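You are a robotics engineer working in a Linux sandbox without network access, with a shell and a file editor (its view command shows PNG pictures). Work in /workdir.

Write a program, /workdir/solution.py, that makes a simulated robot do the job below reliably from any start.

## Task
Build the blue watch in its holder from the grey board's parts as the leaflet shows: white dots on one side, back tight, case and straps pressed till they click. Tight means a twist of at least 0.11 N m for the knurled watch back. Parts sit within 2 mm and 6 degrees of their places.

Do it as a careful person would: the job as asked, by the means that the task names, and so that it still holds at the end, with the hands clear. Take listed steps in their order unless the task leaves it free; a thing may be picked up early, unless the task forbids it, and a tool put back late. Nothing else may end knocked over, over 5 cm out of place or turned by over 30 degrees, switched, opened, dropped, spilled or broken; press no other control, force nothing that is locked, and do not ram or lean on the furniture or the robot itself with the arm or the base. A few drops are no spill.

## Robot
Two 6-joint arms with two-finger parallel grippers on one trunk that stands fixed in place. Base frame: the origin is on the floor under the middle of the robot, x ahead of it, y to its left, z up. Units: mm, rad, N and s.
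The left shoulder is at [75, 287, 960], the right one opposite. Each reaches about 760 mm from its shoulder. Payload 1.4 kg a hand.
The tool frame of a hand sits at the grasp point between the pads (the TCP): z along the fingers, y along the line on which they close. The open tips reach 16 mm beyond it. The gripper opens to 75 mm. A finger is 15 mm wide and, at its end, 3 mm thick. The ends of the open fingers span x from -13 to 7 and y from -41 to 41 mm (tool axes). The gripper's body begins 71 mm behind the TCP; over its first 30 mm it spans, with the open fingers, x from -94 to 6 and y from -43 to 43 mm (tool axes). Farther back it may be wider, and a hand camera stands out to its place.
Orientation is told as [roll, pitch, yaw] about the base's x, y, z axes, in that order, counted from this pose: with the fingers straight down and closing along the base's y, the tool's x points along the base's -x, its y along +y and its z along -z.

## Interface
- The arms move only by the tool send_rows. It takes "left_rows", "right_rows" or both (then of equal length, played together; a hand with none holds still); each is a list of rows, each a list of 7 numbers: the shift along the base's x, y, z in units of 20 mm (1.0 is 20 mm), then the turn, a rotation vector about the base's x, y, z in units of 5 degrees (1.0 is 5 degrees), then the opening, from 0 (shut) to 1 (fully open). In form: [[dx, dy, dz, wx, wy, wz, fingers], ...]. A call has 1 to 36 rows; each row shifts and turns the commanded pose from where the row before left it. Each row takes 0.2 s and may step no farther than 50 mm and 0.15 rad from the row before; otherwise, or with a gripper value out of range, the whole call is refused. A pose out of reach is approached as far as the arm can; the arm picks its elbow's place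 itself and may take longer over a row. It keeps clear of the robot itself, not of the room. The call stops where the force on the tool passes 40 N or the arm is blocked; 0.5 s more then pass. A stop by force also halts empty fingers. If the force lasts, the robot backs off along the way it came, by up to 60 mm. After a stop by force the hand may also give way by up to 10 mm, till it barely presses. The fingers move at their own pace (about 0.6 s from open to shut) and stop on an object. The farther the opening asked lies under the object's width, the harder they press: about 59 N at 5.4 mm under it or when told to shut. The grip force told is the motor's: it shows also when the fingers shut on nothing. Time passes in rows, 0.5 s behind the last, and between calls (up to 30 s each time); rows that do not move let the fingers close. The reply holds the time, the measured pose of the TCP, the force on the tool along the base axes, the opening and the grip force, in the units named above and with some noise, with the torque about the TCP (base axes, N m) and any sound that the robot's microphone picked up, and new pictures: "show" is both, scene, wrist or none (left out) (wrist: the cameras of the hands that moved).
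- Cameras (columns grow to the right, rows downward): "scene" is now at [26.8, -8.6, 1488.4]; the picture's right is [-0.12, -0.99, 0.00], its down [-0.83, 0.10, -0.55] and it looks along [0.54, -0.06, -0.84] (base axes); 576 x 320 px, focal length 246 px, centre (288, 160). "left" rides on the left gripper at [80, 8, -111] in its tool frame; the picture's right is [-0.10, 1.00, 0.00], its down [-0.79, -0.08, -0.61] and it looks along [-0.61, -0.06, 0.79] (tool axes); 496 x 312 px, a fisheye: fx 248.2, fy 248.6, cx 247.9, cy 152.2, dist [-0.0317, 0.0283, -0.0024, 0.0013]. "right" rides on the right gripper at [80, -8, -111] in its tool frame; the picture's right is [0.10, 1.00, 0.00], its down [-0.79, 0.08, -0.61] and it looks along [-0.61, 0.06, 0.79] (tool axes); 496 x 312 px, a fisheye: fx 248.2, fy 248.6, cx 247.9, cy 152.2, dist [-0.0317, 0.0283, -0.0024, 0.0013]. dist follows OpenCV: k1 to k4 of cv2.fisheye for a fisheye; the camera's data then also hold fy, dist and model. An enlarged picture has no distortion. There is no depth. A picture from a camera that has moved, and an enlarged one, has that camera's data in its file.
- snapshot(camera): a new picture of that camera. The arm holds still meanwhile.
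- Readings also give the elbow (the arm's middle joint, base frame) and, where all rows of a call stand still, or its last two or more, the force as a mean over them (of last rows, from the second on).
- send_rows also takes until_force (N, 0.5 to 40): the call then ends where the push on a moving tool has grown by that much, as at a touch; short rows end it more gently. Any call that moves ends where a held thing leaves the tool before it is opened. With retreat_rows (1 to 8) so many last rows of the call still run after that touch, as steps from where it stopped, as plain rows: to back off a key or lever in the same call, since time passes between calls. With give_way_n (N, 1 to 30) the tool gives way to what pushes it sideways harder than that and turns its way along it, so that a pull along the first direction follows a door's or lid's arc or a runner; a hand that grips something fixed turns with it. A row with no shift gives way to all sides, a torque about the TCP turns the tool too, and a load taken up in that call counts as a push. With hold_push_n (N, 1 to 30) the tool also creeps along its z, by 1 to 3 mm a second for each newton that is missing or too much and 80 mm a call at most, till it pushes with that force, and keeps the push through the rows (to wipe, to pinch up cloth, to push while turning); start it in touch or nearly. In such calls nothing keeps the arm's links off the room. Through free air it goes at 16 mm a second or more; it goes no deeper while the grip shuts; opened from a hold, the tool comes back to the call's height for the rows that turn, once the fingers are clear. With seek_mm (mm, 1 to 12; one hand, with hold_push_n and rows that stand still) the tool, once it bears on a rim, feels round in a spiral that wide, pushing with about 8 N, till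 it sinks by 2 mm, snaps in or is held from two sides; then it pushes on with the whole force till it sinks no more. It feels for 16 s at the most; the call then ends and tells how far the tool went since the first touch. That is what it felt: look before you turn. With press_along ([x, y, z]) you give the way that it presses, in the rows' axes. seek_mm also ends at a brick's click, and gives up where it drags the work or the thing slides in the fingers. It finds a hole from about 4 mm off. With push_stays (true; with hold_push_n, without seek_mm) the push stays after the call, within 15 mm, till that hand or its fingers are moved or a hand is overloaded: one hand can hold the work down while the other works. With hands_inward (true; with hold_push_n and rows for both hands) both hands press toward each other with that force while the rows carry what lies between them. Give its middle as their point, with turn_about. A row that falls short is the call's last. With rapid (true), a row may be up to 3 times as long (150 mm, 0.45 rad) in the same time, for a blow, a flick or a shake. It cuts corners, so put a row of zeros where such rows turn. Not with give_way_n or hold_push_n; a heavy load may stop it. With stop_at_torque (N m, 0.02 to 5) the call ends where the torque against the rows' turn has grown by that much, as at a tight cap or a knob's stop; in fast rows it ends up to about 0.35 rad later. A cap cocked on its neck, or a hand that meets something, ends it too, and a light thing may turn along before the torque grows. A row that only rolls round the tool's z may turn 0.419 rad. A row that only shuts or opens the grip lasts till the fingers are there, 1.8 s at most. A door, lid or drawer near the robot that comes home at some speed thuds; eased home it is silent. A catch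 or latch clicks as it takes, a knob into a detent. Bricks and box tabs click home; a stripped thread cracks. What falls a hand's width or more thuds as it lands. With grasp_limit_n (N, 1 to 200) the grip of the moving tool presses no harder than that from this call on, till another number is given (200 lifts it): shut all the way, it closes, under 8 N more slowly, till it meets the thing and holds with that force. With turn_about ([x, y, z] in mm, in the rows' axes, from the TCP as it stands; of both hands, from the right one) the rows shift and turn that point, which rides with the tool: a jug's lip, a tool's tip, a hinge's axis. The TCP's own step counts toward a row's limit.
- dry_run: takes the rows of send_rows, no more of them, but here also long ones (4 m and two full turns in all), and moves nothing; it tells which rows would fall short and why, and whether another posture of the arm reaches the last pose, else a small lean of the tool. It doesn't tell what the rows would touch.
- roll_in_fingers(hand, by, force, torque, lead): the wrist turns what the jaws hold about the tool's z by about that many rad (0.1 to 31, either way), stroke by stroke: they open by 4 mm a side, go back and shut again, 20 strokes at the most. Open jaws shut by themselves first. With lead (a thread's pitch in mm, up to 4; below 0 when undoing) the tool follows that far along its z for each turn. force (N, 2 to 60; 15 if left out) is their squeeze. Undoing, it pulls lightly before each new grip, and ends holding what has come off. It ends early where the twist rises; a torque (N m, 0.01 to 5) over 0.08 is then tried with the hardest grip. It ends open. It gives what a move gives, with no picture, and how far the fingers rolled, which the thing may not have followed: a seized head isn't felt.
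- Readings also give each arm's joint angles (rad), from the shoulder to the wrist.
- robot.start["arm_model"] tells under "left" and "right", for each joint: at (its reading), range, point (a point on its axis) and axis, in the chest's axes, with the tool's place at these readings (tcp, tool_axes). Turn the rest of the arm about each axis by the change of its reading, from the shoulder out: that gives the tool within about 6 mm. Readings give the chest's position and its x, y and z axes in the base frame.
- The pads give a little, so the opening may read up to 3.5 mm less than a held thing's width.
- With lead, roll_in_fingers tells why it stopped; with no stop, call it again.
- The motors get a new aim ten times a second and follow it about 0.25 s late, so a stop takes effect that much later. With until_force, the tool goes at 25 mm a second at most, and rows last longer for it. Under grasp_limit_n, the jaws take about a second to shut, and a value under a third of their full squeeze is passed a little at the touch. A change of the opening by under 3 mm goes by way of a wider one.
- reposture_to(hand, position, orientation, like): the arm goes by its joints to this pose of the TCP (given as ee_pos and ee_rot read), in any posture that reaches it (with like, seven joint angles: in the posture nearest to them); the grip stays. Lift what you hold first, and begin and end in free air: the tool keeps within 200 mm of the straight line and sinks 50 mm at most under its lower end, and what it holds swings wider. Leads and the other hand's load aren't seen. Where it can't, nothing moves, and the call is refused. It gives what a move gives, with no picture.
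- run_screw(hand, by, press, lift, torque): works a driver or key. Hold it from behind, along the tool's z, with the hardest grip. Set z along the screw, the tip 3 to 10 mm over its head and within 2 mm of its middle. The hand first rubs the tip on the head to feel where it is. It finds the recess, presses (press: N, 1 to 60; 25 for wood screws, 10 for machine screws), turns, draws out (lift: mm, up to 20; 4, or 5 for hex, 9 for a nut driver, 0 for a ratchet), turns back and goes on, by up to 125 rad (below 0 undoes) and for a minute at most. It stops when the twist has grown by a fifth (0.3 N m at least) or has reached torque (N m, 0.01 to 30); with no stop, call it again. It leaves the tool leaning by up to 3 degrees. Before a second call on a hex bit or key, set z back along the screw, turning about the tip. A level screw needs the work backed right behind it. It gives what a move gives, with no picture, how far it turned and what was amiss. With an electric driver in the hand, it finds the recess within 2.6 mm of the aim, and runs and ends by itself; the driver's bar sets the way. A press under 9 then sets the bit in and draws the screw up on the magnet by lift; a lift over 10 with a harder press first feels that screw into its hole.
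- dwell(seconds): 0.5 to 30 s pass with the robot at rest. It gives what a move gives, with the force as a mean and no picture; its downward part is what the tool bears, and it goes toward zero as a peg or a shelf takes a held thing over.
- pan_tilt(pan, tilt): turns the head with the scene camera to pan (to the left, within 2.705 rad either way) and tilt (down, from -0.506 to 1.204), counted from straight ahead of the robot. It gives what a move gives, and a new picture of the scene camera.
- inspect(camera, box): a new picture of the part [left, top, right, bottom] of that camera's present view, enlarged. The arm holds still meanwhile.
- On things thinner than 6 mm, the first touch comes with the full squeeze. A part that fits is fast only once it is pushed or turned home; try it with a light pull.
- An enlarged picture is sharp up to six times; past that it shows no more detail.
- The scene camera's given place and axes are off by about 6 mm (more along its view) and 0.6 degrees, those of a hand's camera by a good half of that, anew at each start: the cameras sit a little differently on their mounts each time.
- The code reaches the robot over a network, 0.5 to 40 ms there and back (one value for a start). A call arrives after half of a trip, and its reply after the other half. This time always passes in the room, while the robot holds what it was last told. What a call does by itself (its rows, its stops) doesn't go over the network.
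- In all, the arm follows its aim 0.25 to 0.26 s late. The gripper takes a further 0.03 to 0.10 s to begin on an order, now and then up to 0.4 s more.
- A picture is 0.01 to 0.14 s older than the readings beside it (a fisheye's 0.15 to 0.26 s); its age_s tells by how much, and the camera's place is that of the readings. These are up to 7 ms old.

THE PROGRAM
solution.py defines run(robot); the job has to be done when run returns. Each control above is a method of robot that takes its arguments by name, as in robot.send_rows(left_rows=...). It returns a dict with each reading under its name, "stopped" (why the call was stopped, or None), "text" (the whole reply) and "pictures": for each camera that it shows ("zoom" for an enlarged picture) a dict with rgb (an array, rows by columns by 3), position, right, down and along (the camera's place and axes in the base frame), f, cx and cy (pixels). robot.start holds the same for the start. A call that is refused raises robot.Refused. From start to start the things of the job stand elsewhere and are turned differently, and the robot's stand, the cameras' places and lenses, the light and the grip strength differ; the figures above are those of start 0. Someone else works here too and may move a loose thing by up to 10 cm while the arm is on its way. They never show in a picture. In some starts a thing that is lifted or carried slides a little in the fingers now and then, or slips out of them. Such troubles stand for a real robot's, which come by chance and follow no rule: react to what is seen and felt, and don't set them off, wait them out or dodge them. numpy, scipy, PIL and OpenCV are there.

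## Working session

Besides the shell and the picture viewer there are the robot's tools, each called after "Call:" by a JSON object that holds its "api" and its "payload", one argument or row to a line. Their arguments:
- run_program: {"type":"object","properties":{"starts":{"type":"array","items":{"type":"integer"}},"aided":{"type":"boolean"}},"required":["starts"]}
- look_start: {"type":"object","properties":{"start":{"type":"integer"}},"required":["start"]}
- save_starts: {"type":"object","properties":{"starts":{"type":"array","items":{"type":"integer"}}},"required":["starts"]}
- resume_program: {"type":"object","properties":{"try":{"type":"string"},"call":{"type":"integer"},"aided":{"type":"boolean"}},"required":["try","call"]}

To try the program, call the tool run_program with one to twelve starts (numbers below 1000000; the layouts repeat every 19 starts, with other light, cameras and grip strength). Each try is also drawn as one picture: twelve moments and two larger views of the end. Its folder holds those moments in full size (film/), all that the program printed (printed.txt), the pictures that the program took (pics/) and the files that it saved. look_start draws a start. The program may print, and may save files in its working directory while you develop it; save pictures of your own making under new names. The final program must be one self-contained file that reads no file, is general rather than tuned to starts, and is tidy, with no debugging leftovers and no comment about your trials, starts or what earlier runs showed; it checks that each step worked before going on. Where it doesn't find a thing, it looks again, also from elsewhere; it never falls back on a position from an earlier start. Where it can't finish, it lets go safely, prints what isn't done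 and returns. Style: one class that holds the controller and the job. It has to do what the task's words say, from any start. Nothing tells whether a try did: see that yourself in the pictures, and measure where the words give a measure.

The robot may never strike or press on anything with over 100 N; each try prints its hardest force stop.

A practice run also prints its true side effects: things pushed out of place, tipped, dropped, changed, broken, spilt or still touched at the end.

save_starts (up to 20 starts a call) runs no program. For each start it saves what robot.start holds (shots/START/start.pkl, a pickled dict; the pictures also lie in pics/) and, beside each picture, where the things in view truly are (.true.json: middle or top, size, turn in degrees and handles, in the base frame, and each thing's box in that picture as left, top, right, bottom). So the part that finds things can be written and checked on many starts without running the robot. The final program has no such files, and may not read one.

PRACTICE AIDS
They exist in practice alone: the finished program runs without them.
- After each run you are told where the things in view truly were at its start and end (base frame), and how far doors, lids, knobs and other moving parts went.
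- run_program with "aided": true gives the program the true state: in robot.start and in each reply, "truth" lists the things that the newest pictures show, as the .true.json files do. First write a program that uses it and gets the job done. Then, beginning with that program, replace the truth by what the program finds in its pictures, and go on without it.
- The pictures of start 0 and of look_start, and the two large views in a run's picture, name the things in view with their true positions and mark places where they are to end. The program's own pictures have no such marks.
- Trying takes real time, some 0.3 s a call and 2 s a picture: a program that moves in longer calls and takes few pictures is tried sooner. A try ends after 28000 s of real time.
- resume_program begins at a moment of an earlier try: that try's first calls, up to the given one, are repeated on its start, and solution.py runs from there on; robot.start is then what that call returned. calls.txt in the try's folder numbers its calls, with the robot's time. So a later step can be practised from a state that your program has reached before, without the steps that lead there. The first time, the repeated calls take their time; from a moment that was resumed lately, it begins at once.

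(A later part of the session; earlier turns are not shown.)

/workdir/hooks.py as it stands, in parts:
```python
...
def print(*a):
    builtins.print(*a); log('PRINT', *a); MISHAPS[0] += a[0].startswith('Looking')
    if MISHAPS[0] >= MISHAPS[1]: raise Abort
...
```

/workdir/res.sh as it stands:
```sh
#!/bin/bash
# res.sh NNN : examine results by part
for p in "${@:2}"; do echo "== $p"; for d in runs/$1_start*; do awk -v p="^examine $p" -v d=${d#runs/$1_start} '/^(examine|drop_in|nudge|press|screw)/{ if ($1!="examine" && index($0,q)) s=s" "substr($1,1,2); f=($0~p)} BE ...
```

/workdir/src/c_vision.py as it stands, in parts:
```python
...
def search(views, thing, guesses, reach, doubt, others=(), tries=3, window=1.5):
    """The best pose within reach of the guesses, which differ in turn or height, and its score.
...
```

Call:
{"api": "run_program", "payload": {
  "starts": [92,93,94,95,96,97,98,99,100,101,102,103],
  "aided": true
}}

```text
start 92: the program ran to its end; ended at 1731 s after 1124 calls; force stops 0; side effects: none; picture: runs/049_start92/film.png
truly, at the start (base frame, mm): orange bezel middle [525.0, -331.0, 797.0], turned -94.0 degrees; round display board middle [514.0, -501.0, 798.0], turned -94.0 degrees; yellow retaining ring middle [459.0, -327.0, 797.0], turned -94.0 degrees; blue watch case middle [369.0, -351.0, 791.0], turned 54.0 degrees; knurled watch back middle [453.0, -401.0, 798.0], turned -94.0 degrees; buckle strap middle [448.0, -486.0, 797.0], turned -94.0 degrees; holed strap middle [401.0, -435.0, 797.0], turned 86.0 degrees; watch holder middle [410.0, 10.0, 793.0], turned -90.0 degrees; watch leaflet middle [608.0, 95.0, 913.0], turned -87.0 degrees; watch kit board middle [465.0, -412.0, 787.0],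 turned -94.0 degrees
truly, at the end (base frame, mm): orange bezel middle [410.0, 9.0, 798.0], turned -134.0 degrees; round display board middle [410.0, 9.0, 802.0], turned -93.0 degrees; yellow retaining ring middle [410.0, 9.0, 804.0], turned 164.0 degrees; blue watch case middle [410.0, 9.0, 803.0], turned -90.0 degrees; knurled watch back middle [410.0, 9.0, 810.0], turned 22.0 degrees; buckle strap middle [409.0, -57.0, 806.0], turned -91.0 degrees; holed strap middle [409.0, 88.0, 806.0], turned -89.0 degrees; watch kit board middle [465.0, -412.0, 787.0], turned -94.0 degrees
truly, parts that move: test jig power switch slides from 0 (shut) to 12 (open) mm: 0 at the start, 0 to 0 on the way, 0 at the end; top gift box lid turns from 0 (shut) to 150 (open) degrees: -0 at the start, -0 to -0 on the way, -0 at the end; test jig clamp turns from 0 (shut) to 100 (open) degrees: -0 at the start, -0 to -0 on the way, -0 at the end
Looking again, since the case is not where it was.
The watch is built.

start 93: the program ran to its end; ended at 1207 s after 869 calls; force stops 0; side effects: none; picture: runs/049_start93/film.png
truly, at the start (base frame, mm): orange bezel middle [505.0, 6.0, 797.0], turned -91.0 degrees; round display board middle [504.0, -164.0, 798.0], turned -91.0 degrees; yellow retaining ring middle [438.0, 7.0, 797.0], turned -91.0 degrees; blue watch case middle [354.0, -10.0, 792.0], turned -22.0 degrees; knurled watch back middle [438.0, -68.0, 798.0], turned -91.0 degrees; buckle strap middle [437.0, -153.0, 797.0], turned -91.0 degrees; holed strap middle [387.0, -105.0, 797.0], turned 89.0 degrees; watch holder middle [410.0, 210.0, 793.0], turned -90.0 degrees; watch kit board middle [449.0, -79.0, 787.0], turned -91.0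 degrees; watch leaflet middle [620.0, 333.0, 913.0], turned -96.0 degrees; press ram middle [680.0, -565.0, 883.0], slid to 0.0 (shut 0.0, open 42.0); circuit board middle [640.0, -100.0, 790.0], turned -90.0 degrees; open watch head middle [640.0, -100.0, 789.0], turned -90.0 degrees
truly, at the end (base frame, mm): orange bezel middle [410.0, 209.0, 798.0], turned -121.0 degrees; round display board middle [410.0, 209.0, 802.0], turned -90.0 degrees; yellow retaining ring middle [410.0, 209.0, 804.0], turned 120.0 degrees; blue watch case middle [410.0, 209.0, 803.0], turned -90.0 degrees; knurled watch back middle [410.0, 209.0, 810.0], turned 65.0 degrees; buckle strap middle [410.0, 142.0, 806.0], turned -90.0 degrees; holed strap middle [409.0, 288.0, 806.0], turned -89.0 degrees; watch holder middle [410.0, 210.0, 793.0], turned -90.0 degrees; watch leaflet middle [620.0, 333.0, 913.0], turned -96.0 degrees
truly, parts that move: press ram slides from 0 (shut) to 42 (open) mm: 0 at the start, 0 to 0 on the way, 0 at the end; bottom gift box lid turns from 0 (shut) to 150 (open) degrees: -0 at the start, -0 to -0 on the way, -0 at the end; top gift box lid turns from 0 (shut) to 150 (open) degrees: -0 at the start, -0 to -0 on the way, -0 at the end; press lever turns from 0 (shut) to 90 (open) degrees: -0 at the start, -0 to -0 on the way, -0 at the end
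The watch is built.

start 94: the program ran to its end; ended at 1244 s after 895 calls; force stops 0; side effects: none; picture: runs/049_start94/film.png
truly, at the start (base frame, mm): orange bezel middle [531.0, -13.0, 797.0], turned -95.0 degrees; round display board middle [515.0, -183.0, 798.0], turned -95.0 degrees; yellow retaining ring middle [464.0, -7.0, 797.0], turned -95.0 degrees; blue watch case middle [368.0, -112.0, 791.0], turned -132.0 degrees; knurled watch back middle [457.0, -82.0, 798.0], turned -95.0 degrees; buckle strap middle [450.0, -166.0, 797.0], turned -95.0 degrees; holed strap middle [404.0, -114.0, 797.0], turned 85.0 degrees; watch holder middle [410.0, 210.0, 793.0], turned -90.0 degrees; watch leaflet middle [605.0, 321.0, 913.0], turned -92.0 degrees; watch kit board middle [468.0, -93.0, 787.0], turned -95.0 degrees; press ram middle [680.0, -565.0, 883.0], slid to 0.0 (shut 0.0, open 42.0)
truly, at the end (base frame, mm): orange bezel middle [410.0, 209.0, 798.0], turned -145.0 degrees; round display board middle [410.0, 208.0, 802.0], turned -89.0 degrees; yellow retaining ring middle [410.0, 208.0, 804.0], turned 107.0 degrees; blue watch case middle [410.0, 209.0, 803.0], turned -89.0 degrees; knurled watch back middle [410.0, 209.0, 810.0], turned 70.0 degrees; buckle strap middle [410.0, 142.0, 806.0], turned -90.0 degrees; holed strap middle [408.0, 287.0, 806.0], turned -89.0 degrees; watch holder middle [410.0, 210.0, 793.0], turned -90.0 degrees; watch leaflet middle [605.0, 321.0, 913.0], turned -92.0 degrees
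truly, parts that move: press ram slides from 0 (shut) to 42 (open) mm: 0 at the start, 0 to 0 on the way, 0 at the end; bottom gift box lid turns from 0 (shut) to 150 (open) degrees: -0 at the start, -0 to -0 on the way, -0 at the end; top gift box lid turns from 0 (shut) to 150 (open) degrees: -0 at the start, -0 to -0 on the way, -0 at the end; press lever turns from 0 (shut) to 90 (open) degrees: -0 at the start, -0 to -0 on the way, -0 at the end
The watch is built.

start 95: the program ran to its end; ended at 1585 s after 1083 calls; force stops 0; side effects: none; picture: runs/049_start95/film.png
truly, at the start (base frame, mm): orange bezel middle [578.0, -78.0, 797.0], turned -100.0 degrees; round display board middle [549.0, -245.0, 798.0], turned -100.0 degrees; yellow retaining ring middle [512.0, -66.0, 797.0], turned -100.0 degrees; blue watch case middle [421.0, -99.0, 792.0], turned 133.0 degrees; knurled watch back middle [499.0, -140.0, 798.0], turned -100.0 degrees; buckle strap middle [485.0, -223.0, 797.0], turned -100.0 degrees; holed strap middle [443.0, -168.0, 797.0], turned 80.0 degrees; watch holder middle [460.0, 160.0, 793.0], turned -90.0 degrees; watch kit board middle [509.0, -152.0, 787.0], turned -100.0 degrees; watch leaflet middle [629.0, 238.0, 913.0], turned -84.0 degrees
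truly, at the end (base frame, mm): orange bezel middle [460.0, 159.0, 798.0], turned 137.0 degrees; blue watch case middle [460.0, 159.0, 803.0], turned -89.0 degrees; knurled watch back middle [460.0, 159.0, 810.0], turned -6.0 degrees; buckle strap middle [460.0, 93.0, 806.0], turned -90.0 degrees; holed strap middle [459.0, 238.0, 806.0], turned -89.0 degrees; watch holder middle [460.0, 160.0, 793.0], turned -90.0 degrees
truly, parts that move: bottom gift box lid turns from 0 (shut) to 150 (open) degrees: -0 at the start, -0 to -0 on the way, -0 at the end; top gift box lid turns from 0 (shut) to 150 (open) degrees: -0 at the start, -0 to -0 on the way, -0 at the end; press ram slides from 0 (shut) to 42 (open) mm: 0 at the start, 0 to 0 on the way, 0 at the end; press lever turns from 0 (shut) to 90 (open) degrees: -0 at the start, -0 to -0 on the way, -0 at the end
The watch is built.

start 96: the program ran to its end; ended at 1478 s after 1041 calls; force stops 0; side effects: none; picture: runs/049_start96/film.png
truly, at the start (base frame, mm): orange bezel middle [510.0, -34.0, 797.0], turned -89.0 degrees; round display board middle [514.0, -204.0, 798.0], turned -89.0 degrees; yellow retaining ring middle [443.0, -36.0, 797.0], turned -89.0 degrees; blue watch case middle [405.0, -383.0, 786.0], turned -21.0 degrees; knurled watch back middle [445.0, -111.0, 798.0], turned -89.0 degrees; buckle strap middle [447.0, -195.0, 797.0], turned -89.0 degrees; holed strap middle [396.0, -149.0, 797.0], turned 91.0 degrees; watch holder middle [410.0, 160.0, 793.0], turned -90.0 degrees; watch kit board middle [457.0, -121.0, 787.0], turned -89.0 degrees; watch leaflet middle [592.0, 276.0, 913.0], turned -96.0 degrees
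truly, at the end (base frame, mm): orange bezel middle [410.0, 159.0, 798.0], turned 121.0 degrees; round display board middle [410.0, 158.0, 802.0], turned -93.0 degrees; yellow retaining ring middle [410.0, 159.0, 804.0], turned -136.0 degrees; blue watch case middle [410.0, 159.0, 803.0], turned -89.0 degrees; knurled watch back middle [410.0, 159.0, 810.0], turned -95.0 degrees; buckle strap middle [411.0, 92.0, 806.0], turned -89.0 degrees; holed strap middle [409.0, 238.0, 806.0], turned -89.0 degrees; watch leaflet middle [592.0, 276.0, 913.0], turned -96.0 degrees; watch holder middle [410.0, 160.0, 793.0], turned -90.0 degrees; test jig power switch middle [645.0, 641.0, 827.0], slid to 0.0 (shut 0.0, open 12.0)
truly, parts that move: test jig power switch slides from 0 (shut) to 12 (open) mm: 0 at the start, 0 to 0 on the way, 0 at the end; first part of the holed strap turns from -40 (shut) to 40 (open) degrees: 0.3 at the start, 0.3 to 0.3 on the way, 0.3 at the end; press ram slides from 0 (shut) to 42 (open) mm: 0 at the start, 0 to 0 on the way, 0 at the end; press lever turns from 0 (shut) to 90 (open) degrees: -0 at the start, -0 to -0 on the way, -0 at the end; bottom gift box lid turns from 0 (shut) to 150 (open) degrees: -0 at the start, -0 to -0 on the way, -0 at the end; top gift box lid turns from 0 (shut) to 150 (open) degrees: -0 at the start, -0 to -0 on the way, -0 at the end
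The watch is built.

start 97: the program ran to its end; ended at 1547 s after 1154 calls; force stops 0; side effects: none; picture: runs/049_start97/film.png
truly, at the start (base frame, mm): orange bezel middle [510.0, -40.0, 797.0], turned -90.0 degrees; round display board middle [510.0, -210.0, 798.0], turned -90.0 degrees; yellow retaining ring middle [443.0, -40.0, 797.0], turned -90.0 degrees; blue watch case middle [477.0, -375.0, 786.0], turned -160.0 degrees; knurled watch back middle [443.0, -115.0, 798.0], turned -90.0 degrees; buckle strap middle [443.0, -199.0, 797.0], turned -90.0 degrees; holed strap middle [393.0, -152.0, 797.0], turned 90.0 degrees; watch holder middle [410.0, 160.0, 793.0], turned -90.0 degrees; watch kit board middle [455.0, -125.0, 787.0], turned -90.0 degrees; watch leaflet middle [596.0, 244.0, 913.0], turned -87.0 degrees
truly, at the end (base frame, mm): orange bezel middle [410.0, 159.0, 798.0], turned -149.0 degrees; round display board middle [410.0, 159.0, 802.0], turned -93.0 degrees; blue watch case middle [410.0, 159.0, 803.0], turned -89.0 degrees; knurled watch back middle [410.0, 159.0, 810.0], turned 64.0 degrees; buckle strap middle [410.0, 92.0, 806.0], turned -90.0 degrees; holed strap middle [409.0, 237.0, 806.0], turned -89.0 degrees; watch holder middle [410.0, 160.0, 793.0], turned -90.0 degrees; watch leaflet middle [596.0, 244.0, 913.0], turned -87.0 degrees; test jig power switch middle [645.0, 641.0, 827.0], slid to 0.0 (shut 0.0, open 12.0)
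truly, parts that move: test jig power switch slides from 0 (shut) to 12 (open) mm: 0 at the start, 0 to 0 on the way, 0 at the end; bottom gift box lid turns from 0 (shut) to 150 (open) degrees: -0 at the start, -0 to -0 on the way, -0 at the end; top gift box lid turns from 0 (shut) to 150 (open) degrees: -0 at the start, -0 to -0 on the way, -0 at the end; press ram slides from 0 (shut) to 42 (open) mm: 0 at the start, 0 to 0 on the way, 0 at the end; press lever turns from 0 (shut) to 90 (open) degrees: -0 at the start, -0 to -0 on the way, -0 at the end
The watch is built.

start 98: the program ran to its end; ended at 1484 s after 1038 calls; force stops 0; side effects: none; picture: runs/049_start98/film.png
truly, at the start (base frame, mm): orange bezel middle [563.0, -102.0, 797.0], turned -95.0 degrees; round display board middle [549.0, -272.0, 798.0], turned -95.0 degrees; yellow retaining ring middle [495.0, -97.0, 798.0], turned -95.0 degrees; blue watch case middle [458.0, -87.0, 795.0], turned 5.0 degrees; knurled watch back middle [490.0, -172.0, 798.0], turned -95.0 degrees; buckle strap middle [483.0, -256.0, 797.0], turned -95.0 degrees; holed strap middle [437.0, -205.0, 797.0], turned 85.0 degrees; watch holder middle [460.0, 160.0, 793.0], turned -90.0 degrees; watch kit board middle [501.0, -183.0, 787.0], turned -95.0 degrees
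truly, at the end (base frame, mm): orange bezel middle [460.0, 159.0, 798.0], turned 150.0 degrees; round display board middle [460.0, 159.0, 802.0], turned -92.0 degrees; blue watch case middle [460.0, 159.0, 803.0], turned -89.0 degrees; knurled watch back middle [460.0, 159.0, 810.0], turned -129.0 degrees; buckle strap middle [461.0, 92.0, 806.0], turned -89.0 degrees; holed strap middle [460.0, 238.0, 806.0], turned -90.0 degrees; watch holder middle [460.0, 160.0, 793.0], turned -90.0 degrees
truly, parts that move: bottom gift box lid turns from 0 (shut) to 150 (open) degrees: -0 at the start, -0 to -0 on the way, -0 at the end; top gift box lid turns from 0 (shut) to 150 (open) degrees: -0 at the start, -0 to -0 on the way, -0 at the end
The watch is built.

start 99: the program ran to its end; ended at 1449 s after 1038 calls; force stops 0; side effects: none; picture: runs/049_start99/film.png
truly, at the start (base frame, mm): orange bezel middle [494.0, -42.0, 797.0], turned -80.0 degrees; round display board middle [522.0, -210.0, 798.0], turned -80.0 degrees; yellow retaining ring middle [428.0, -53.0, 797.0], turned -80.0 degrees; blue watch case middle [362.0, -53.0, 792.0], turned 144.0 degrees; knurled watch back middle [440.0, -127.0, 798.0], turned -80.0 degrees; buckle strap middle [454.0, -211.0, 797.0], turned -80.0 degrees; holed strap middle [397.0, -172.0, 797.0], turned 100.0 degrees; watch holder middle [410.0, 210.0, 793.0], turned -90.0 degrees; watch kit board middle [454.0, -135.0, 787.0], turned -80.0 degrees
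truly, at the end (base frame, mm): orange bezel middle [410.0, 209.0, 798.0], turned -135.0 degrees; yellow retaining ring middle [410.0, 209.0, 804.0], turned -115.0 degrees; blue watch case middle [410.0, 209.0, 803.0], turned -89.0 degrees; knurled watch back middle [410.0, 209.0, 810.0], turned 23.0 degrees; buckle strap middle [410.0, 143.0, 806.0], turned -91.0 degrees; holed strap middle [409.0, 288.0, 806.0], turned -90.0 degrees; watch holder middle [410.0, 210.0, 793.0], turned -90.0 degrees; watch leaflet middle [606.0, 335.0, 913.0], turned -81.0 degrees
truly, parts that move: bottom gift box lid turns from 0 (shut) to 150 (open) degrees: -0 at the start, -0 to -0 on the way, -0 at the end
The watch is built.

start 100: the program ran to its end; ended at 1516 s after 1073 calls; force stops 0; side effects: none; picture: runs/049_start100/film.png
truly, at the start (base frame, mm): orange bezel middle [557.0, -149.0, 797.0], turned -90.0 degrees; round display board middle [556.0, -319.0, 798.0], turned -90.0 degrees; yellow retaining ring middle [490.0, -148.0, 797.0], turned -90.0 degrees; blue watch case middle [414.0, -341.0, 792.0], turned 103.0 degrees; knurled watch back middle [489.0, -223.0, 798.0], turned -90.0 degrees; buckle strap middle [489.0, -307.0, 797.0], turned -90.0 degrees; holed strap middle [439.0, -260.0, 797.0], turned 90.0 degrees; watch holder middle [460.0, 110.0, 793.0], turned -90.0 degrees; watch kit board middle [501.0, -233.0, 787.0], turned -90.0 degrees; watch leaflet middle [671.0, 178.0, 913.0], turned -95.0 degrees
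truly, at the end (base frame, mm): orange bezel middle [460.0, 109.0, 798.0], turned -122.0 degrees; round display board middle [460.0, 110.0, 802.0], turned -94.0 degrees; blue watch case middle [460.0, 109.0, 803.0], turned -90.0 degrees; knurled watch back middle [460.0, 109.0, 810.0], turned -57.0 degrees; buckle strap middle [460.0, 43.0, 806.0], turned -90.0 degrees; holed strap middle [461.0, 189.0, 806.0], turned -92.0 degrees; watch kit board middle [501.0, -233.0, 787.0], turned -91.0 degrees
truly, parts that move: bottom gift box lid turns from 0 (shut) to 150 (open) degrees: -0 at the start, -0 to -0 on the way, -0 at the end; top gift box lid turns from 0 (shut) to 150 (open) degrees: -0 at the start, -0 to -0 on the way, -0 at the end
The watch is built.

start 101: the program ran to its end; ended at 1408 s after 942 calls; force stops 0; side effects: none; picture: runs/049_start101/film.png
truly, at the start (base frame, mm): orange bezel middle [528.0, -136.0, 797.0], turned -90.0 degrees; round display board middle [529.0, -306.0, 798.0], turned -90.0 degrees; yellow retaining ring middle [461.0, -137.0, 797.0], turned -90.0 degrees; blue watch case middle [463.0, -427.0, 786.0], turned 135.0 degrees; knurled watch back middle [462.0, -212.0, 798.0], turned -90.0 degrees; buckle strap middle [462.0, -296.0, 797.0], turned -90.0 degrees; holed strap middle [412.0, -249.0, 797.0], turned 90.0 degrees; watch holder middle [410.0, 60.0, 793.0], turned -90.0 degrees; watch kit board middle [474.0, -222.0, 787.0], turned -90.0 degrees; watch leaflet middle [623.0, 175.0, 913.0], turned -88.0 degrees; circuit board middle [635.0, -305.0, 790.0], turned -55.0 degrees; open watch head middle [635.0, -305.0, 789.0], turned -90.0 degrees; circuit board middle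 [640.0, -250.0, 790.0], turned -90.0 degrees; open watch head middle [640.0, -250.0, 789.0], turned -90.0 degrees; case back middle [630.0, -370.0, 785.0], turned -90.0 degrees; smudged case back middle [630.0, -418.0, 785.0], turned -90.0 degrees
truly, at the end (base frame, mm): orange bezel middle [410.0, 59.0, 798.0], turned -15.0 degrees; round display board middle [410.0, 59.0, 802.0], turned -91.0 degrees; yellow retaining ring middle [410.0, 59.0, 804.0], turned -179.0 degrees; blue watch case middle [410.0, 59.0, 803.0], turned -89.0 degrees; knurled watch back middle [410.0, 59.0, 810.0], turned 2.0 degrees; buckle strap middle [410.0, -8.0, 806.0], turned -90.0 degrees; holed strap middle [409.0, 138.0, 806.0], turned -89.0 degrees; test jig power switch middle [645.0, 541.0, 827.0], slid to 0.0 (shut 0.0, open 12.0); watch kit board middle [474.0, -222.0, 787.0], turned -90.0 degrees
truly, parts that move: test jig power switch slides from 0 (shut) to 12 (open) mm: 0 at the start, 0 to 0 on the way, 0 at the end; test jig erase button slides from 0 (shut) to 2 (open) mm: -0 at the start, -0 to -0 on the way, -0 at the end; top gift box lid turns from 0 (shut) to 150 (open) degrees: -0 at the start, -0 to -0 on the way, -0 at the end
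The watch is built.

start 102: the program ran to its end; ended at 1554 s after 1041 calls; force stops 0; side effects: none; picture: runs/049_start102/film.png
truly, at the start (base frame, mm): orange bezel middle [556.0, -96.0, 797.0], turned -91.0 degrees; round display board middle [553.0, -266.0, 798.0], turned -91.0 degrees; yellow retaining ring middle [489.0, -95.0, 797.0], turned -91.0 degrees; blue watch case middle [570.0, -437.0, 786.0], turned 37.0 degrees; knurled watch back middle [488.0, -170.0, 798.0], turned -91.0 degrees; buckle strap middle [486.0, -254.0, 797.0], turned -91.0 degrees; holed strap middle [437.0, -206.0, 797.0], turned 89.0 degrees; watch holder middle [460.0, 110.0, 793.0], turned -90.0 degrees; watch kit board middle [499.0, -180.0, 787.0], turned -91.0 degrees; watch leaflet middle [641.0, 193.0, 913.0], turned -87.0 degrees; circuit board middle [685.0, -255.0, 790.0], turned -55.0 degrees; open watch head middle [685.0, -255.0, 789.0], turned -90.0 degrees; circuit board middle [690.0, -200.0, 790.0], turned -90.0 degrees; open watch head middle [690.0, -200.0, 789.0], turned -90.0 degrees; case back middle [680.0, -320.0, 785.0], turned -90.0 degrees
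truly, at the end (base frame, mm): orange bezel middle [460.0, 109.0, 798.0], turned 94.0 degrees; round display board middle [460.0, 109.0, 802.0], turned -91.0 degrees; blue watch case middle [460.0, 109.0, 803.0], turned -89.0 degrees; knurled watch back middle [460.0, 109.0, 810.0], turned 130.0 degrees; buckle strap middle [460.0, 43.0, 806.0], turned -90.0 degrees; holed strap middle [459.0, 188.0, 806.0], turned -89.0 degrees
truly, parts that move: top gift box lid turns from 0 (shut) to 150 (open) degrees: -0 at the start, -0 to -0 on the way, -0 at the end; press ram slides from 0 (shut) to 42 (open) mm: 0 at the start, 0 to 0 on the way, 0 at the end
The watch is built.

start 103: the program ran to its end; ended at 1518 s after 1078 calls; force stops 0; side effects: none; picture: runs/049_start103/film.png
truly, at the start (base frame, mm): orange bezel middle [551.0, 21.0, 797.0], turned -90.0 degrees; round display board middle [552.0, -149.0, 798.0], turned -90.0 degrees; yellow retaining ring middle [484.0, 21.0, 797.0], turned -90.0 degrees; blue watch case middle [545.0, -248.0, 786.0], turned 56.0 degrees; knurled watch back middle [484.0, -54.0, 798.0], turned -90.0 degrees; buckle strap middle [485.0, -138.0, 797.0], turned -90.0 degrees; holed strap middle [435.0, -91.0, 797.0], turned 90.0 degrees; watch holder middle [460.0, 210.0, 793.0], turned -90.0 degrees; watch kit board middle [496.0, -64.0, 787.0], turned -90.0 degrees; watch leaflet middle [646.0, 341.0, 913.0], turned -80.0 degrees
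truly, at the end (base frame, mm): orange bezel middle [460.0, 209.0, 798.0], turned -148.0 degrees; round display board middle [460.0, 209.0, 802.0], turned -90.0 degrees; blue watch case middle [460.0, 209.0, 803.0], turned -89.0 degrees; knurled watch back middle [460.0, 209.0, 810.0], turned 71.0 degrees; buckle strap middle [461.0, 142.0, 806.0], turned -89.0 degrees; holed strap middle [459.0, 288.0, 806.0], turned -89.0 degrees; watch holder middle [460.0, 210.0, 793.0], turned -90.0 degrees; watch leaflet middle [646.0, 341.0, 913.0], turned -80.0 degrees
truly, parts that move: bottom gift box lid turns from 0 (shut) to 150 (open) degrees: -0 at the start, -0 to -0 on the way, -0 at the end; press ram slides from 0 (shut) to 42 (open) mm: 0 at the start, 0 to 0 on the way, 0 at the end; press lever turns from 0 (shut) to 90 (open) degrees: -0 at the start, -0 to -0 on the way, -0 at the end; top gift box lid turns from 0 (shut) to 150 (open) degrees: -0 at the start, -0 to -0 on the way, -0 at the end
Looking again, since the case is not where it was.
The watch is built.
```

```bash
cd /workdir && for f in runs/049_start*/dev.txt; do echo "== $f"; grep -h '  ST \|  RAMP' $f | cut -c1-420; done
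```

```text
== runs/049_start100/dev.txt
  ST end -90.0 -91.0 101.0 -76.0 1413.6
  RAMP free- -0.2:-0.04 -0.8:-0.04 -1.7:0.03 -2.4:0.00
  RAMP free+ 0.2:-0.02 0.6:-0.04 1.5:-0.05 2.1:-0.01
  ST closed -89.0 -92.0 100.0 -75.0 1438.7
  RAMP tighten -0.2:0.00 -0.9:-0.02 -1.7:0.00 -2.1:0.10 -2.5:0.19 -2.7:0.34
  ST tightened -92.0 -95.0 97.0 -78.0 1449.6
  RAMP undo 0.1:0.23 0.3:0.15 0.8:0.07 1.1:-0.04 1.4:-0.04 2.4:-0.05 2.9:-0.04 3.5:-0.13 3.9:-0.13 4.7:-0.22 5.5:-0.22 6.4:-0.19 7.0:-0.23 7.9:-0.23 8.7:-0.20 9.7:-0.21 10.3:-0.17 11.2:-0.26 12.1:-0.21 12.7:-0.20 13.7:-0.20 14.3:-0.17 15.2:-0.20 16.2:-0.14 16.9:-0.17 17.9:-0.14 19.1:-0.12 19.8:-0.10 20.9:-0.12 21.8:-0.12
  ST undone -89.0 -92.0 100.0 -56.0 1504.1
== runs/049_start101/dev.txt
  ST end -91.0 -93.0 178.0 -16.0 1307.1
  RAMP free- -0.8:0.01 -1.5:0.01 -2.7:0.00 -3.3:0.00
  RAMP free+ 0.4:-0.03 1.0:0.00 1.9:-0.03 2.8:0.01
  ST closed -89.0 -91.0 -179.0 -14.0 1327.6
  RAMP tighten -0.4:0.01 -1.1:0.01 -1.7:0.02 -2.6:0.03 -2.9:0.13 -3.2:0.18 -3.5:0.28
  ST tightened -92.0 -94.0 178.0 -17.0 1340.5
  RAMP undo -0.0:0.25 0.3:0.14 0.7:0.08 1.1:-0.01 1.9:0.02 2.5:0.00 3.2:-0.06 3.6:-0.16 4.0:-0.20 4.6:-0.24 5.3:-0.26 5.9:-0.34 6.1:-0.36 6.5:-0.43 6.9:-0.51 7.3:-0.62 7.5:-0.71 9.8:-0.41 11.2:-0.30 12.3:-0.29 13.1:-0.26 13.4:-0.31 14.0:-0.40 14.4:-0.47 14.9:-0.48 15.5:-0.49 16.1:-0.58 17.5:-0.51 18.5:-0.41 19.8:-0.42
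  ST undone -89.0 -91.0 -179.0 2.0 1395.6
== runs/049_start102/dev.txt
  ST end -90.0 -89.0 -177.0 107.0 1461.3
  RAMP free- -0.5:0.00 -1.1:0.05 -2.1:0.02 -2.7:0.00
  RAMP free+ 0.1:0.00 0.6:0.00 1.5:-0.02 2.4:0.01
  ST closed -90.0 -91.0 -179.0 107.0 1484.7
  RAMP undo 0.3:-0.02 0.8:-0.05 1.0:-0.14 1.7:-0.20 2.6:-0.23 3.1:-0.20 4.1:-0.23 4.9:-0.25 6.0:-0.21 6.6:-0.24 7.1:-0.21 8.0:-0.20 9.1:-0.18 9.7:-0.23 10.6:-0.17 11.5:-0.17 12.3:-0.20 13.1:-0.17 13.9:-0.17 14.9:-0.15 15.9:-0.15 16.6:-0.17 17.4:-0.12 18.5:-0.13 19.0:-0.13 20.4:-0.14 21.0:-0.08 21.7:-0.12 22.8:-0.09 23.7:-0.10
  ST undone -89.0 -91.0 -178.0 131.0 1541.8
== runs/049_start103/dev.txt
  ST end -90.0 -92.0 -120.0 46.0 1428.1
  RAMP free- -0.5:0.00 -1.1:-0.02 -1.7:0.02 -2.7:0.02
  RAMP free+ 0.1:0.02 0.8:0.00 1.3:0.02 2.5:-0.03
  ST closed -89.0 -91.0 -119.0 47.0 1451.6
  RAMP undo 0.2:-0.04 0.7:-0.11 1.1:-0.16 1.7:-0.22 2.7:-0.17 3.4:-0.22 4.0:-0.18 5.0:-0.20 5.8:-0.19 6.6:-0.19 7.3:-0.25 8.3:-0.22 8.8:-0.25 10.2:-0.16 10.8:-0.15 12.0:-0.19 12.6:-0.21 13.4:-0.19 14.4:-0.18 15.2:-0.18 16.1:-0.13 17.0:-0.11 18.1:-0.10 18.7:-0.11 19.4:-0.13 20.6:-0.12 21.5:-0.06 22.1:-0.08 23.2:-0.12 23.8:-0.08
  ST undone -89.0 -90.0 -118.0 71.0 1507.2
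== runs/049_start92/dev.txt
  ST end -91.0 -94.0 163.0 0.0 1625.6
  RAMP free- -1.0:0.02 -1.7:0.02 -2.8:0.02 -3.5:0.03
  RAMP free+ 0.4:-0.07 1.2:-0.05 2.0:0.01 3.0:-0.03
  ST closed -91.0 -94.0 163.0 0.0 1662.8
  RAMP undo 0.5:-0.02 0.9:-0.01 1.9:-0.06 2.3:-0.11 3.0:-0.20 3.4:-0.19 4.3:-0.21 5.3:-0.16 5.7:-0.25 6.8:-0.15 7.7:-0.17 8.3:-0.17 9.1:-0.17 10.1:-0.18 11.3:-0.17 11.7:-0.17 12.5:-0.21 13.5:-0.19 14.6:-0.16 15.3:-0.18 16.4:-0.15 16.9:-0.15 17.7:-0.14 18.9:-0.13 19.7:-0.14 20.5:-0.12 21.4:-0.16 22.3:-0.12 23.1:-0.10 24.1:-0.10
  ST undone -89.0 -92.0 165.0 23.0 1718.8
== runs/049_start93/dev.txt
  ST end -90.0 -89.0 121.0 43.0 1104.3
  RAMP free- -0.5:0.01 -1.5:-0.02 -2.1:0.02 -3.2:-0.03
  RAMP free+ 0.5:0.05 1.1:0.00 1.9:0.00 2.9:0.02
  ST closed -90.0 -89.0 121.0 43.0 1140.7
  RAMP undo 0.4:-0.05 0.8:-0.06 1.4:-0.22 1.8:-0.21 2.2:-0.21 3.4:-0.21 4.0:-0.22 4.7:-0.24 5.8:-0.19 6.5:-0.24 7.4:-0.24 8.3:-0.22 9.0:-0.19 9.9:-0.22 10.5:-0.17 11.5:-0.21 12.4:-0.17 13.4:-0.19 14.2:-0.17 15.6:-0.15 16.3:-0.15 17.0:-0.11 18.0:-0.14 18.9:-0.11 20.1:-0.11 20.7:-0.10 21.6:-0.09 22.3:-0.11 23.2:-0.08 24.2:-0.07
  ST undone -87.0 -87.0 123.0 67.0 1196.5
== runs/049_start94/dev.txt
  ST end -91.0 -91.0 105.0 47.0 1157.0
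  RAMP free- -0.3:0.00 -1.0:0.00 -2.2:-0.01 -2.8:-0.01
  RAMP free+ 0.3:-0.02 1.0:-0.01 1.7:0.01 2.6:0.02
  ST closed -91.0 -91.0 105.0 47.0 1179.0
  RAMP undo 0.9:0.00 1.4:-0.05 1.8:-0.03 2.2:-0.14 2.7:-0.18 3.5:-0.19 4.5:-0.18 5.3:-0.21 6.0:-0.21 7.0:-0.18 7.7:-0.21 8.4:-0.20 9.5:-0.17 10.0:-0.19 11.2:-0.15 12.2:-0.14 12.8:-0.18 13.4:-0.17 14.5:-0.16 15.3:-0.14 16.4:-0.14 16.9:-0.12 18.1:-0.14 18.7:-0.08 19.4:-0.10 20.4:-0.09 21.4:-0.10 22.4:-0.10 23.0:-0.08 24.2:-0.06
  ST undone -89.0 -89.0 107.0 70.0 1233.8
== runs/049_start95/dev.txt
  ST end -89.0 -90.0 -54.0 -29.0 1495.0
  RAMP free- -0.6:-0.01 -1.5:0.03 -2.1:0.02 -3.2:0.01
  RAMP free+ 0.1:0.03 0.9:-0.05 1.5:-0.05 2.6:-0.02
  ST closed -90.0 -91.0 -56.0 -30.0 1516.2
  RAMP undo 0.3:-0.04 0.9:-0.04 1.5:-0.10 2.1:-0.14 2.5:-0.18 3.6:-0.19 4.5:-0.20 5.3:-0.19 5.9:-0.25 6.9:-0.20 7.5:-0.21 8.4:-0.24 9.5:-0.19 10.3:-0.17 10.7:-0.21 11.7:-0.20 12.6:-0.19 13.4:-0.16 14.6:-0.18 15.3:-0.15 16.0:-0.15 17.0:-0.15 17.8:-0.11 18.9:-0.11 19.7:-0.14 20.7:-0.09 21.6:-0.09 22.1:-0.06 23.1:-0.02 24.5:-0.08
  ST undone -89.0 -89.0 -55.0 -5.0 1573.4
== runs/049_start96/dev.txt
  ST end -90.0 -90.0 -133.0 -117.0 1373.5
  RAMP free- -0.6:0.04 -1.4:0.02 -2.4:0.03 -3.1:0.02
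  RAMP free+ 0.3:-0.03 0.8:-0.02 1.1:-0.05 2.3:-0.08
  ST closed -90.0 -94.0 -137.0 -118.0 1411.3
  RAMP undo 0.2:-0.01 1.1:-0.07 1.5:-0.12 1.9:-0.22 2.7:-0.20 3.8:-0.20 4.2:-0.19 5.0:-0.25 5.6:-0.21 6.4:-0.23 7.3:-0.23 8.1:-0.22 9.0:-0.18 9.8:-0.19 10.9:-0.22 11.7:-0.18 12.6:-0.18 13.3:-0.17 14.3:-0.14 14.8:-0.15 15.8:-0.18 16.8:-0.15 17.4:-0.15 18.6:-0.16 19.4:-0.15 20.0:-0.14 20.7:-0.12 21.4:-0.16 22.6:-0.13 23.6:-0.14
  ST undone -89.0 -93.0 -136.0 -95.0 1466.8
== runs/049_start97/dev.txt
  ST end -90.0 -93.0 -137.0 45.0 1436.2
  RAMP free- -0.6:0.00 -1.8:0.02 -2.4:0.04 -3.5:-0.01
  RAMP free+ 0.4:0.01 1.1:0.01 1.7:-0.01 2.2:-0.01
  ST closed -89.0 -92.0 -137.0 46.0 1468.5
  RAMP tighten -0.2:0.02 -0.9:0.00 -1.9:0.05 -2.2:0.14 -2.5:0.19 -2.8:0.28
  ST tightened -92.0 -95.0 -139.0 43.0 1479.7
  RAMP undo 0.0:0.24 0.3:0.13 0.7:0.06 1.0:0.00 1.7:-0.03 2.3:-0.03 3.2:-0.05 3.4:-0.12 4.1:-0.17 4.5:-0.20 5.5:-0.21 6.3:-0.17 6.9:-0.21 7.8:-0.25 8.7:-0.20 9.6:-0.19 10.0:-0.20 11.2:-0.25 12.0:-0.18 12.9:-0.18 13.8:-0.19 14.5:-0.17 15.6:-0.19 16.3:-0.15 17.5:-0.17 18.1:-0.17 18.9:-0.15 20.0:-0.14 21.0:-0.09 21.4:-0.14
  ST undone -89.0 -92.0 -136.0 65.0 1535.5
== runs/049_start98/dev.txt
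  ST end -89.0 -92.0 15.0 -148.0 1375.6
  RAMP free- -0.8:0.01 -1.4:0.04 -2.3:-0.01 -2.8:0.01
  RAMP free+ -0.0:-0.03 0.7:-0.04 1.6:-0.03 2.5:-0.02
  ST closed -89.0 -92.0 15.0 -149.0 1405.6
  RAMP tighten -0.3:-0.01 -0.8:0.03 -1.6:0.06 -2.1:0.12 -2.3:0.14 -2.7:0.24
  ST tightened -92.0 -95.0 12.0 -151.0 1416.7
  RAMP undo 0.1:0.18 0.2:0.13 0.5:0.03 1.0:-0.01 1.6:0.00 2.8:-0.01 3.1:-0.02 3.5:-0.20 4.0:-0.20 4.5:-0.21 5.6:-0.21 6.0:-0.20 7.1:-0.21 8.1:-0.23 8.7:-0.22 9.2:-0.20 10.4:-0.19 10.9:-0.18 12.0:-0.21 12.7:-0.14 13.9:-0.16 14.9:-0.15 15.4:-0.16 16.5:-0.14 17.1:-0.15 18.3:-0.15 19.0:-0.12 19.8:-0.14 20.6:-0.09 21.7:-0.10
  ST undone -89.0 -92.0 15.0 -129.0 1472.6
== runs/049_start99/dev.txt
  ST end -91.0 -93.0 -118.0 -3.0 1345.6
  RAMP free- -0.6:-0.01 -1.4:0.03 -2.6:0.03 -3.1:-0.02
  RAMP free+ 0.2:-0.04 0.8:-0.02 1.3:-0.03 2.0:-0.03
  ST closed -89.0 -92.0 -116.0 -2.0 1382.1
  RAMP undo 0.5:-0.13 0.6:-0.19 1.6:-0.22 2.3:-0.22 3.0:-0.22 4.0:-0.21 4.9:-0.24 5.5:-0.21 6.3:-0.21 7.1:-0.26 7.7:-0.22 8.9:-0.20 9.8:-0.19 10.8:-0.19 11.3:-0.17 12.5:-0.16 13.3:-0.16 14.2:-0.17 14.9:-0.17 15.7:-0.17 16.7:-0.15 17.7:-0.11 18.1:-0.14 19.3:-0.14 20.0:-0.09 21.3:-0.09 21.8:-0.08 23.0:-0.09 23.7:-0.01 24.4:-0.08
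  ST undone -89.0 -91.0 -115.0 23.0 1439.2
```

```bash
cd /workdir && ./res.sh 049 display | cut -c1-330; cp tmp/final_048.py solution.py; ls -la solution.py
```

```text
== display
100: dr T[0.3 0. 0.4 0.2 -0.4 -0.4] t:-90.0, 0)
101: dr T[0. 0.4 0.3 0.2 -0.5 -1. ] t:-91.0, 0)
102: dr T[0. -0.4 0.3 0.5 -0.2 0.6] t:-89.0, 0)
103: dr F[-0.3 -0.2 1.4 4.2 -4. 0.1] t:-90.0, 5) F[-0.4 -0.2 0.3 0.3 -0.3 4.8] t:-86.0, 0) nu pr T[0. 0.5 0.4 0.4 -0.4 -1. ] t:-91.0, 0)
92: dr F[0.4 0.1 0.3 0.3 -0.4 -2.1] t:-92.0, 0) nu pr T[-0.2 0.3 0.3 0.1 -0.4 0. ] t:-90.0, 0)
93: dr T[0.1 -0.3 0.3 0.1 -0.4 -0.2] t:-90.0, 0)
94: dr F[0.2 -0.1 0.3 0.3 -0.1 1.9] t:-88.0, 0) nu pr T[0.1 0.4 0.3 0.2 -0.3 -0.1] t:-90.0, 0)
95: dr T[0.3 -0.2 0.4 0.4 -0.3 -0.8] t:-91.0, 0)
96: dr T[0. -0.4 0.3 0.3 -0.3 -0. ] t:-90.0, 0)
97: dr F[-0. 0.4 0.3 0.3 -0.4 -1.2] t:-91.0, 0) nu pr F[-0.2 0.3 0.3 0.2 -0.3 1.6] t:-88.0, 0) nu pr T[-0.2 0.4 0.3 0.3 -0.2 0. ] t:-90.0, 0)
98: dr T[-0.4 0.2 0.3 0.3 -0.5 -0.5] t:-91.0, 0)
99: dr F[-0.1 -0.4 0.3 0.4 -0.2 1.9] t:-88.0, 0) nu pr T[-0.5 0.1 0.3 0.5 -0.3 -0.5] t:-91.0, 0)
-rw-r--r-- 1 agent agent 77645 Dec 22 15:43 solution.py
```

```bash
cd /workdir
cat > t65.py <<'E'
import glob,re,numpy as np
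out=[]
for f in sorted(glob.glob('runs/0[34][0-9]_start*/dev.txt')):
    on=False; acc=None; last=None; strokes=0; first=None
    for l in open(f):
        if l.startswith('examine'): on='display' in l
        if on and 'RESULT' in l:
            m=re.search(r'true \(\d+, \[.*?\], (-?[\d.]+)',l)
            acc=(float(re.search(r'\[(.*?)\]',l)[1].split()[5]), float(m[1])) if m else None
        if l.startswith('  turned'):
            strokes+=1
        if l.startswith('  TRUTH') and "'back'" in l:
            m=re.search(r"'display': \(\d+, \[.*?\], (-?[\d.]+)",l)
            if m: last=float(m[1])
    if acc and last and strokes: out.append((f.split('/')[1],acc[0],acc[1]+90,last+90,strokes))
for o in out: print(*o,end=' | ')
a=np.array([o[1:] for o in out]); d=a[:,2]-a[:,1]; print(); print(len(d),d.mean(),d.std(),np.sort(d))
E
python3 t65.py; grep -c '^stroke' runs/049_start*/dev.txt; for f in runs/049_start*/dev.txt; do grep '^  turned' $f | awk '{printf "%s ", $2} END{print ""}'; done
```

```text
038_start0 1.5 2.0 -1.0 4 | 038_start14 2.3 3.0 3.0 4 | 038_start3 0.5 -13.0 -12.0 5 | 038_start4 1.2 2.0 2.0 4 | 038_start5 -0.7 0.0 0.0 7 | 038_start8 0.1 1.0 4.0 5 | 040_start11 -0.5 0.0 1.0 5 | 040_start12 1.9 3.0 1.0 5 | 040_start13 -0.4 0.0 0.0 6 | 040_start16 0.1 1.0 -1.0 6 | 040_start17 0.9 1.0 1.0 5 | 040_start18 -1.3 -1.0 -3.0 5 | 040_start3 1.7 2.0 2.0 8 | 040_start6 0.4 1.0 -5.0 9 | 040_start7 -2.4 -2.0 0.0 7 | 040_start9 2.0 2.0 3.0 5 | 041_start0 -1.6 -1.0 -4.0 7 | 041_start10 0.8 2.0 3.0 6 | 041_start14 0.2 1.0 1.0 5 | 041_start15 1.0 2.0 2.0 10 | 041_start16 1.1 2.0 -1.0 9 | 041_start17 -0.9 -1.0 -2.0 6 | 041_start2 1.9 3.0 1.0 6 | 041_start4 -0.2 0.0 -1.0 5 | 041_start5 -2.0 -2.0 2.0 5 | 041_start8 0.2 1.0 2.0 5 | 041_start9 0.2 1.0 1.0 7 | 049_start100 -0.4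 0.0 -4.0 6 | 049_start101 -1.0 -1.0 -1.0 6 | 049_start102 0.6 1.0 -1.0 6 | 049_start103 -1.0 -1.0 0.0 8 | 049_start92 0.0 0.0 -3.0 5 | 049_start93 -0.2 0.0 0.0 6 | 049_start94 -0.1 0.0 1.0 5 | 049_start95 -0.8 -1.0 0.0 6 | 049_start96 -0.0 0.0 -3.0 5 | 049_start97 0.0 0.0 -3.0 7 | 049_start98 -0.5 -1.0 -2.0 5 | 049_start99 -0.5 -1.0 0.0 7 | 
39 -0.5897435897435898 1.9834953441860221 [-6. -4. -3. -3. -3. -3. -3. -3. -2. -2. -2. -2. -2. -1. -1. -1.  0.  0.
  0.  0.  0.  0.  0.  0.  0.  0.  0.  1.  1.  1.  1.  1.  1.  1.  1.  1.
  2.  3.  4.]
runs/049_start100/dev.txt:6
runs/049_start101/dev.txt:6
runs/049_start102/dev.txt:6
runs/049_start103/dev.txt:8
runs/049_start92/dev.txt:5
runs/049_start93/dev.txt:6
runs/049_start94/dev.txt:5
runs/049_start95/dev.txt:6
runs/049_start96/dev.txt:5
runs/049_start97/dev.txt:7
runs/049_start98/dev.txt:5
runs/049_start99/dev.txt:7
42 190 190 115 4 0 
21 190 190 141 0 0 
190 71 190 87 2 1 
15 190 13 190 12 123 1 1 
190 190 165 2 2 
190 190 147 15 1 1 
190 190 164 1 1 
190 190 144 20 1 1 
190 190 160 2 1 
37 190 190 71 53 1 1 
190 190 164 1 1 
190 190 59 82 16 5 2 
```

```bash
cd /workdir && grep -h -A8 'STROKE 1' runs/047_start55/dev.txt | grep -v 'search\|seen' | cut -c1-150 | head -50; grep -h -A6 'STROKE 0' runs/047_start55/dev.txt | grep 'ST ' | head -4
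```

```text
  STROKE 1 -1
   w 41.0 3.1 525.7
  ST closed -90.0 -75.0 121.0 -134.0 39.9 49.6 0.03 526.6
  twist [-0.04, 0.03, 0.01] 39.9 49.1
  ST turned -91.0 -77.0 120.0 36.0 39.9 49.1 0.01 534.6
  PINCH w 40.1 13.1 [-1.4, 0.5, 3.1]
   eased 40.1 13.1 0.05
   eased 40.9 6.5 0.05
  DID 190
--
  STROKE 1 -1
   w 41.0 7.1 562.7
  ST closed -90.0 -75.0 121.0 36.0 40.5 54.5 0.01 563.6
  twist [-0.06, 0.04, 0.05] 40.5 54.3
  ST turned -91.0 -76.0 120.0 -153.0 40.5 54.3 0.05 572.0
  PINCH w 40.9 13.2 [-1.4, 0.9, 3.0]
   eased 40.9 13.2 0.03
   eased 41.3 6.1 0.04
  DID 190
--
  STROKE 1 -1
   w 40.6 7.1 603.7
  ST closed -90.0 -76.0 120.0 -153.0 40.2 51.4 0.03 604.6
  twist [0.04, 0.0, 0.03] 40.2 51.2
  call 413 send_rows t=612.9 stopped: stopped in row 31 (left hand): the torque grew by the amount asked; the commanded pose is now the measured one {
  ST turned -91.0 -76.0 120.0 45.0 40.2 51.2 0.03 612.9
  PINCH w 40.9 13.3 [-0.4, 0.3, -0.4]
   eased 40.9 13.3 0.03
   eased 41.0 6.0 -0.01
--
  STROKE 1 -1
   w 40.8 5.0 644.1
  ST closed -90.0 -76.0 120.0 46.0 40.0 50.5 0.01 645.0
  twist [0.01, 0.0, 0.04] 40.0 50.6
  call 442 send_rows t=646.2 stopped: stopped in row 4 (left hand): the torque grew by the amount asked; the commanded pose is now the measured one {'
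  ST turned -90.0 -76.0 120.0 45.0 40.0 50.6 0.04 646.2
  PINCH w 40.6 13.3 [-0.2, -0.4, -0.2]
   eased 40.6 13.3 0.02
   eased 40.6 6.4 0.06
--
  STROKE 1 -1
   w 40.8 5.5 672.1
  ST closed -91.0 -77.0 119.0 45.0 40.0 53.4 -0.02 673.0
  twist [-0.01, 0.01, 0.04] 40.0 53.2
  call 470 send_rows t=674.1 stopped: stopped in row 3 (left hand): the torque grew by the amount asked; the commanded pose is now the measured one {'
  ST turned -90.0 -76.0 120.0 45.0 40.0 53.2 0.04 674.1
  PINCH w 40.2 14.0 [-0.2, 0.0, -0.2]
   eased 40.2 14.0 -0.01
   eased 40.9 6.1 0.02
--
  ST closed -90.0 -77.0 118.0 46.0 40.3 54.6 -0.02 705.3
  ST turned -89.0 -76.0 120.0 -125.0 40.3 54.5 -0.04 712.8
  ST closed -90.0 -76.0 120.0 -126.0 40.3 55.0 -0.01 728.3
  ST turned -91.0 -77.0 119.0 46.0 40.3 54.8 0.21 737.1
```

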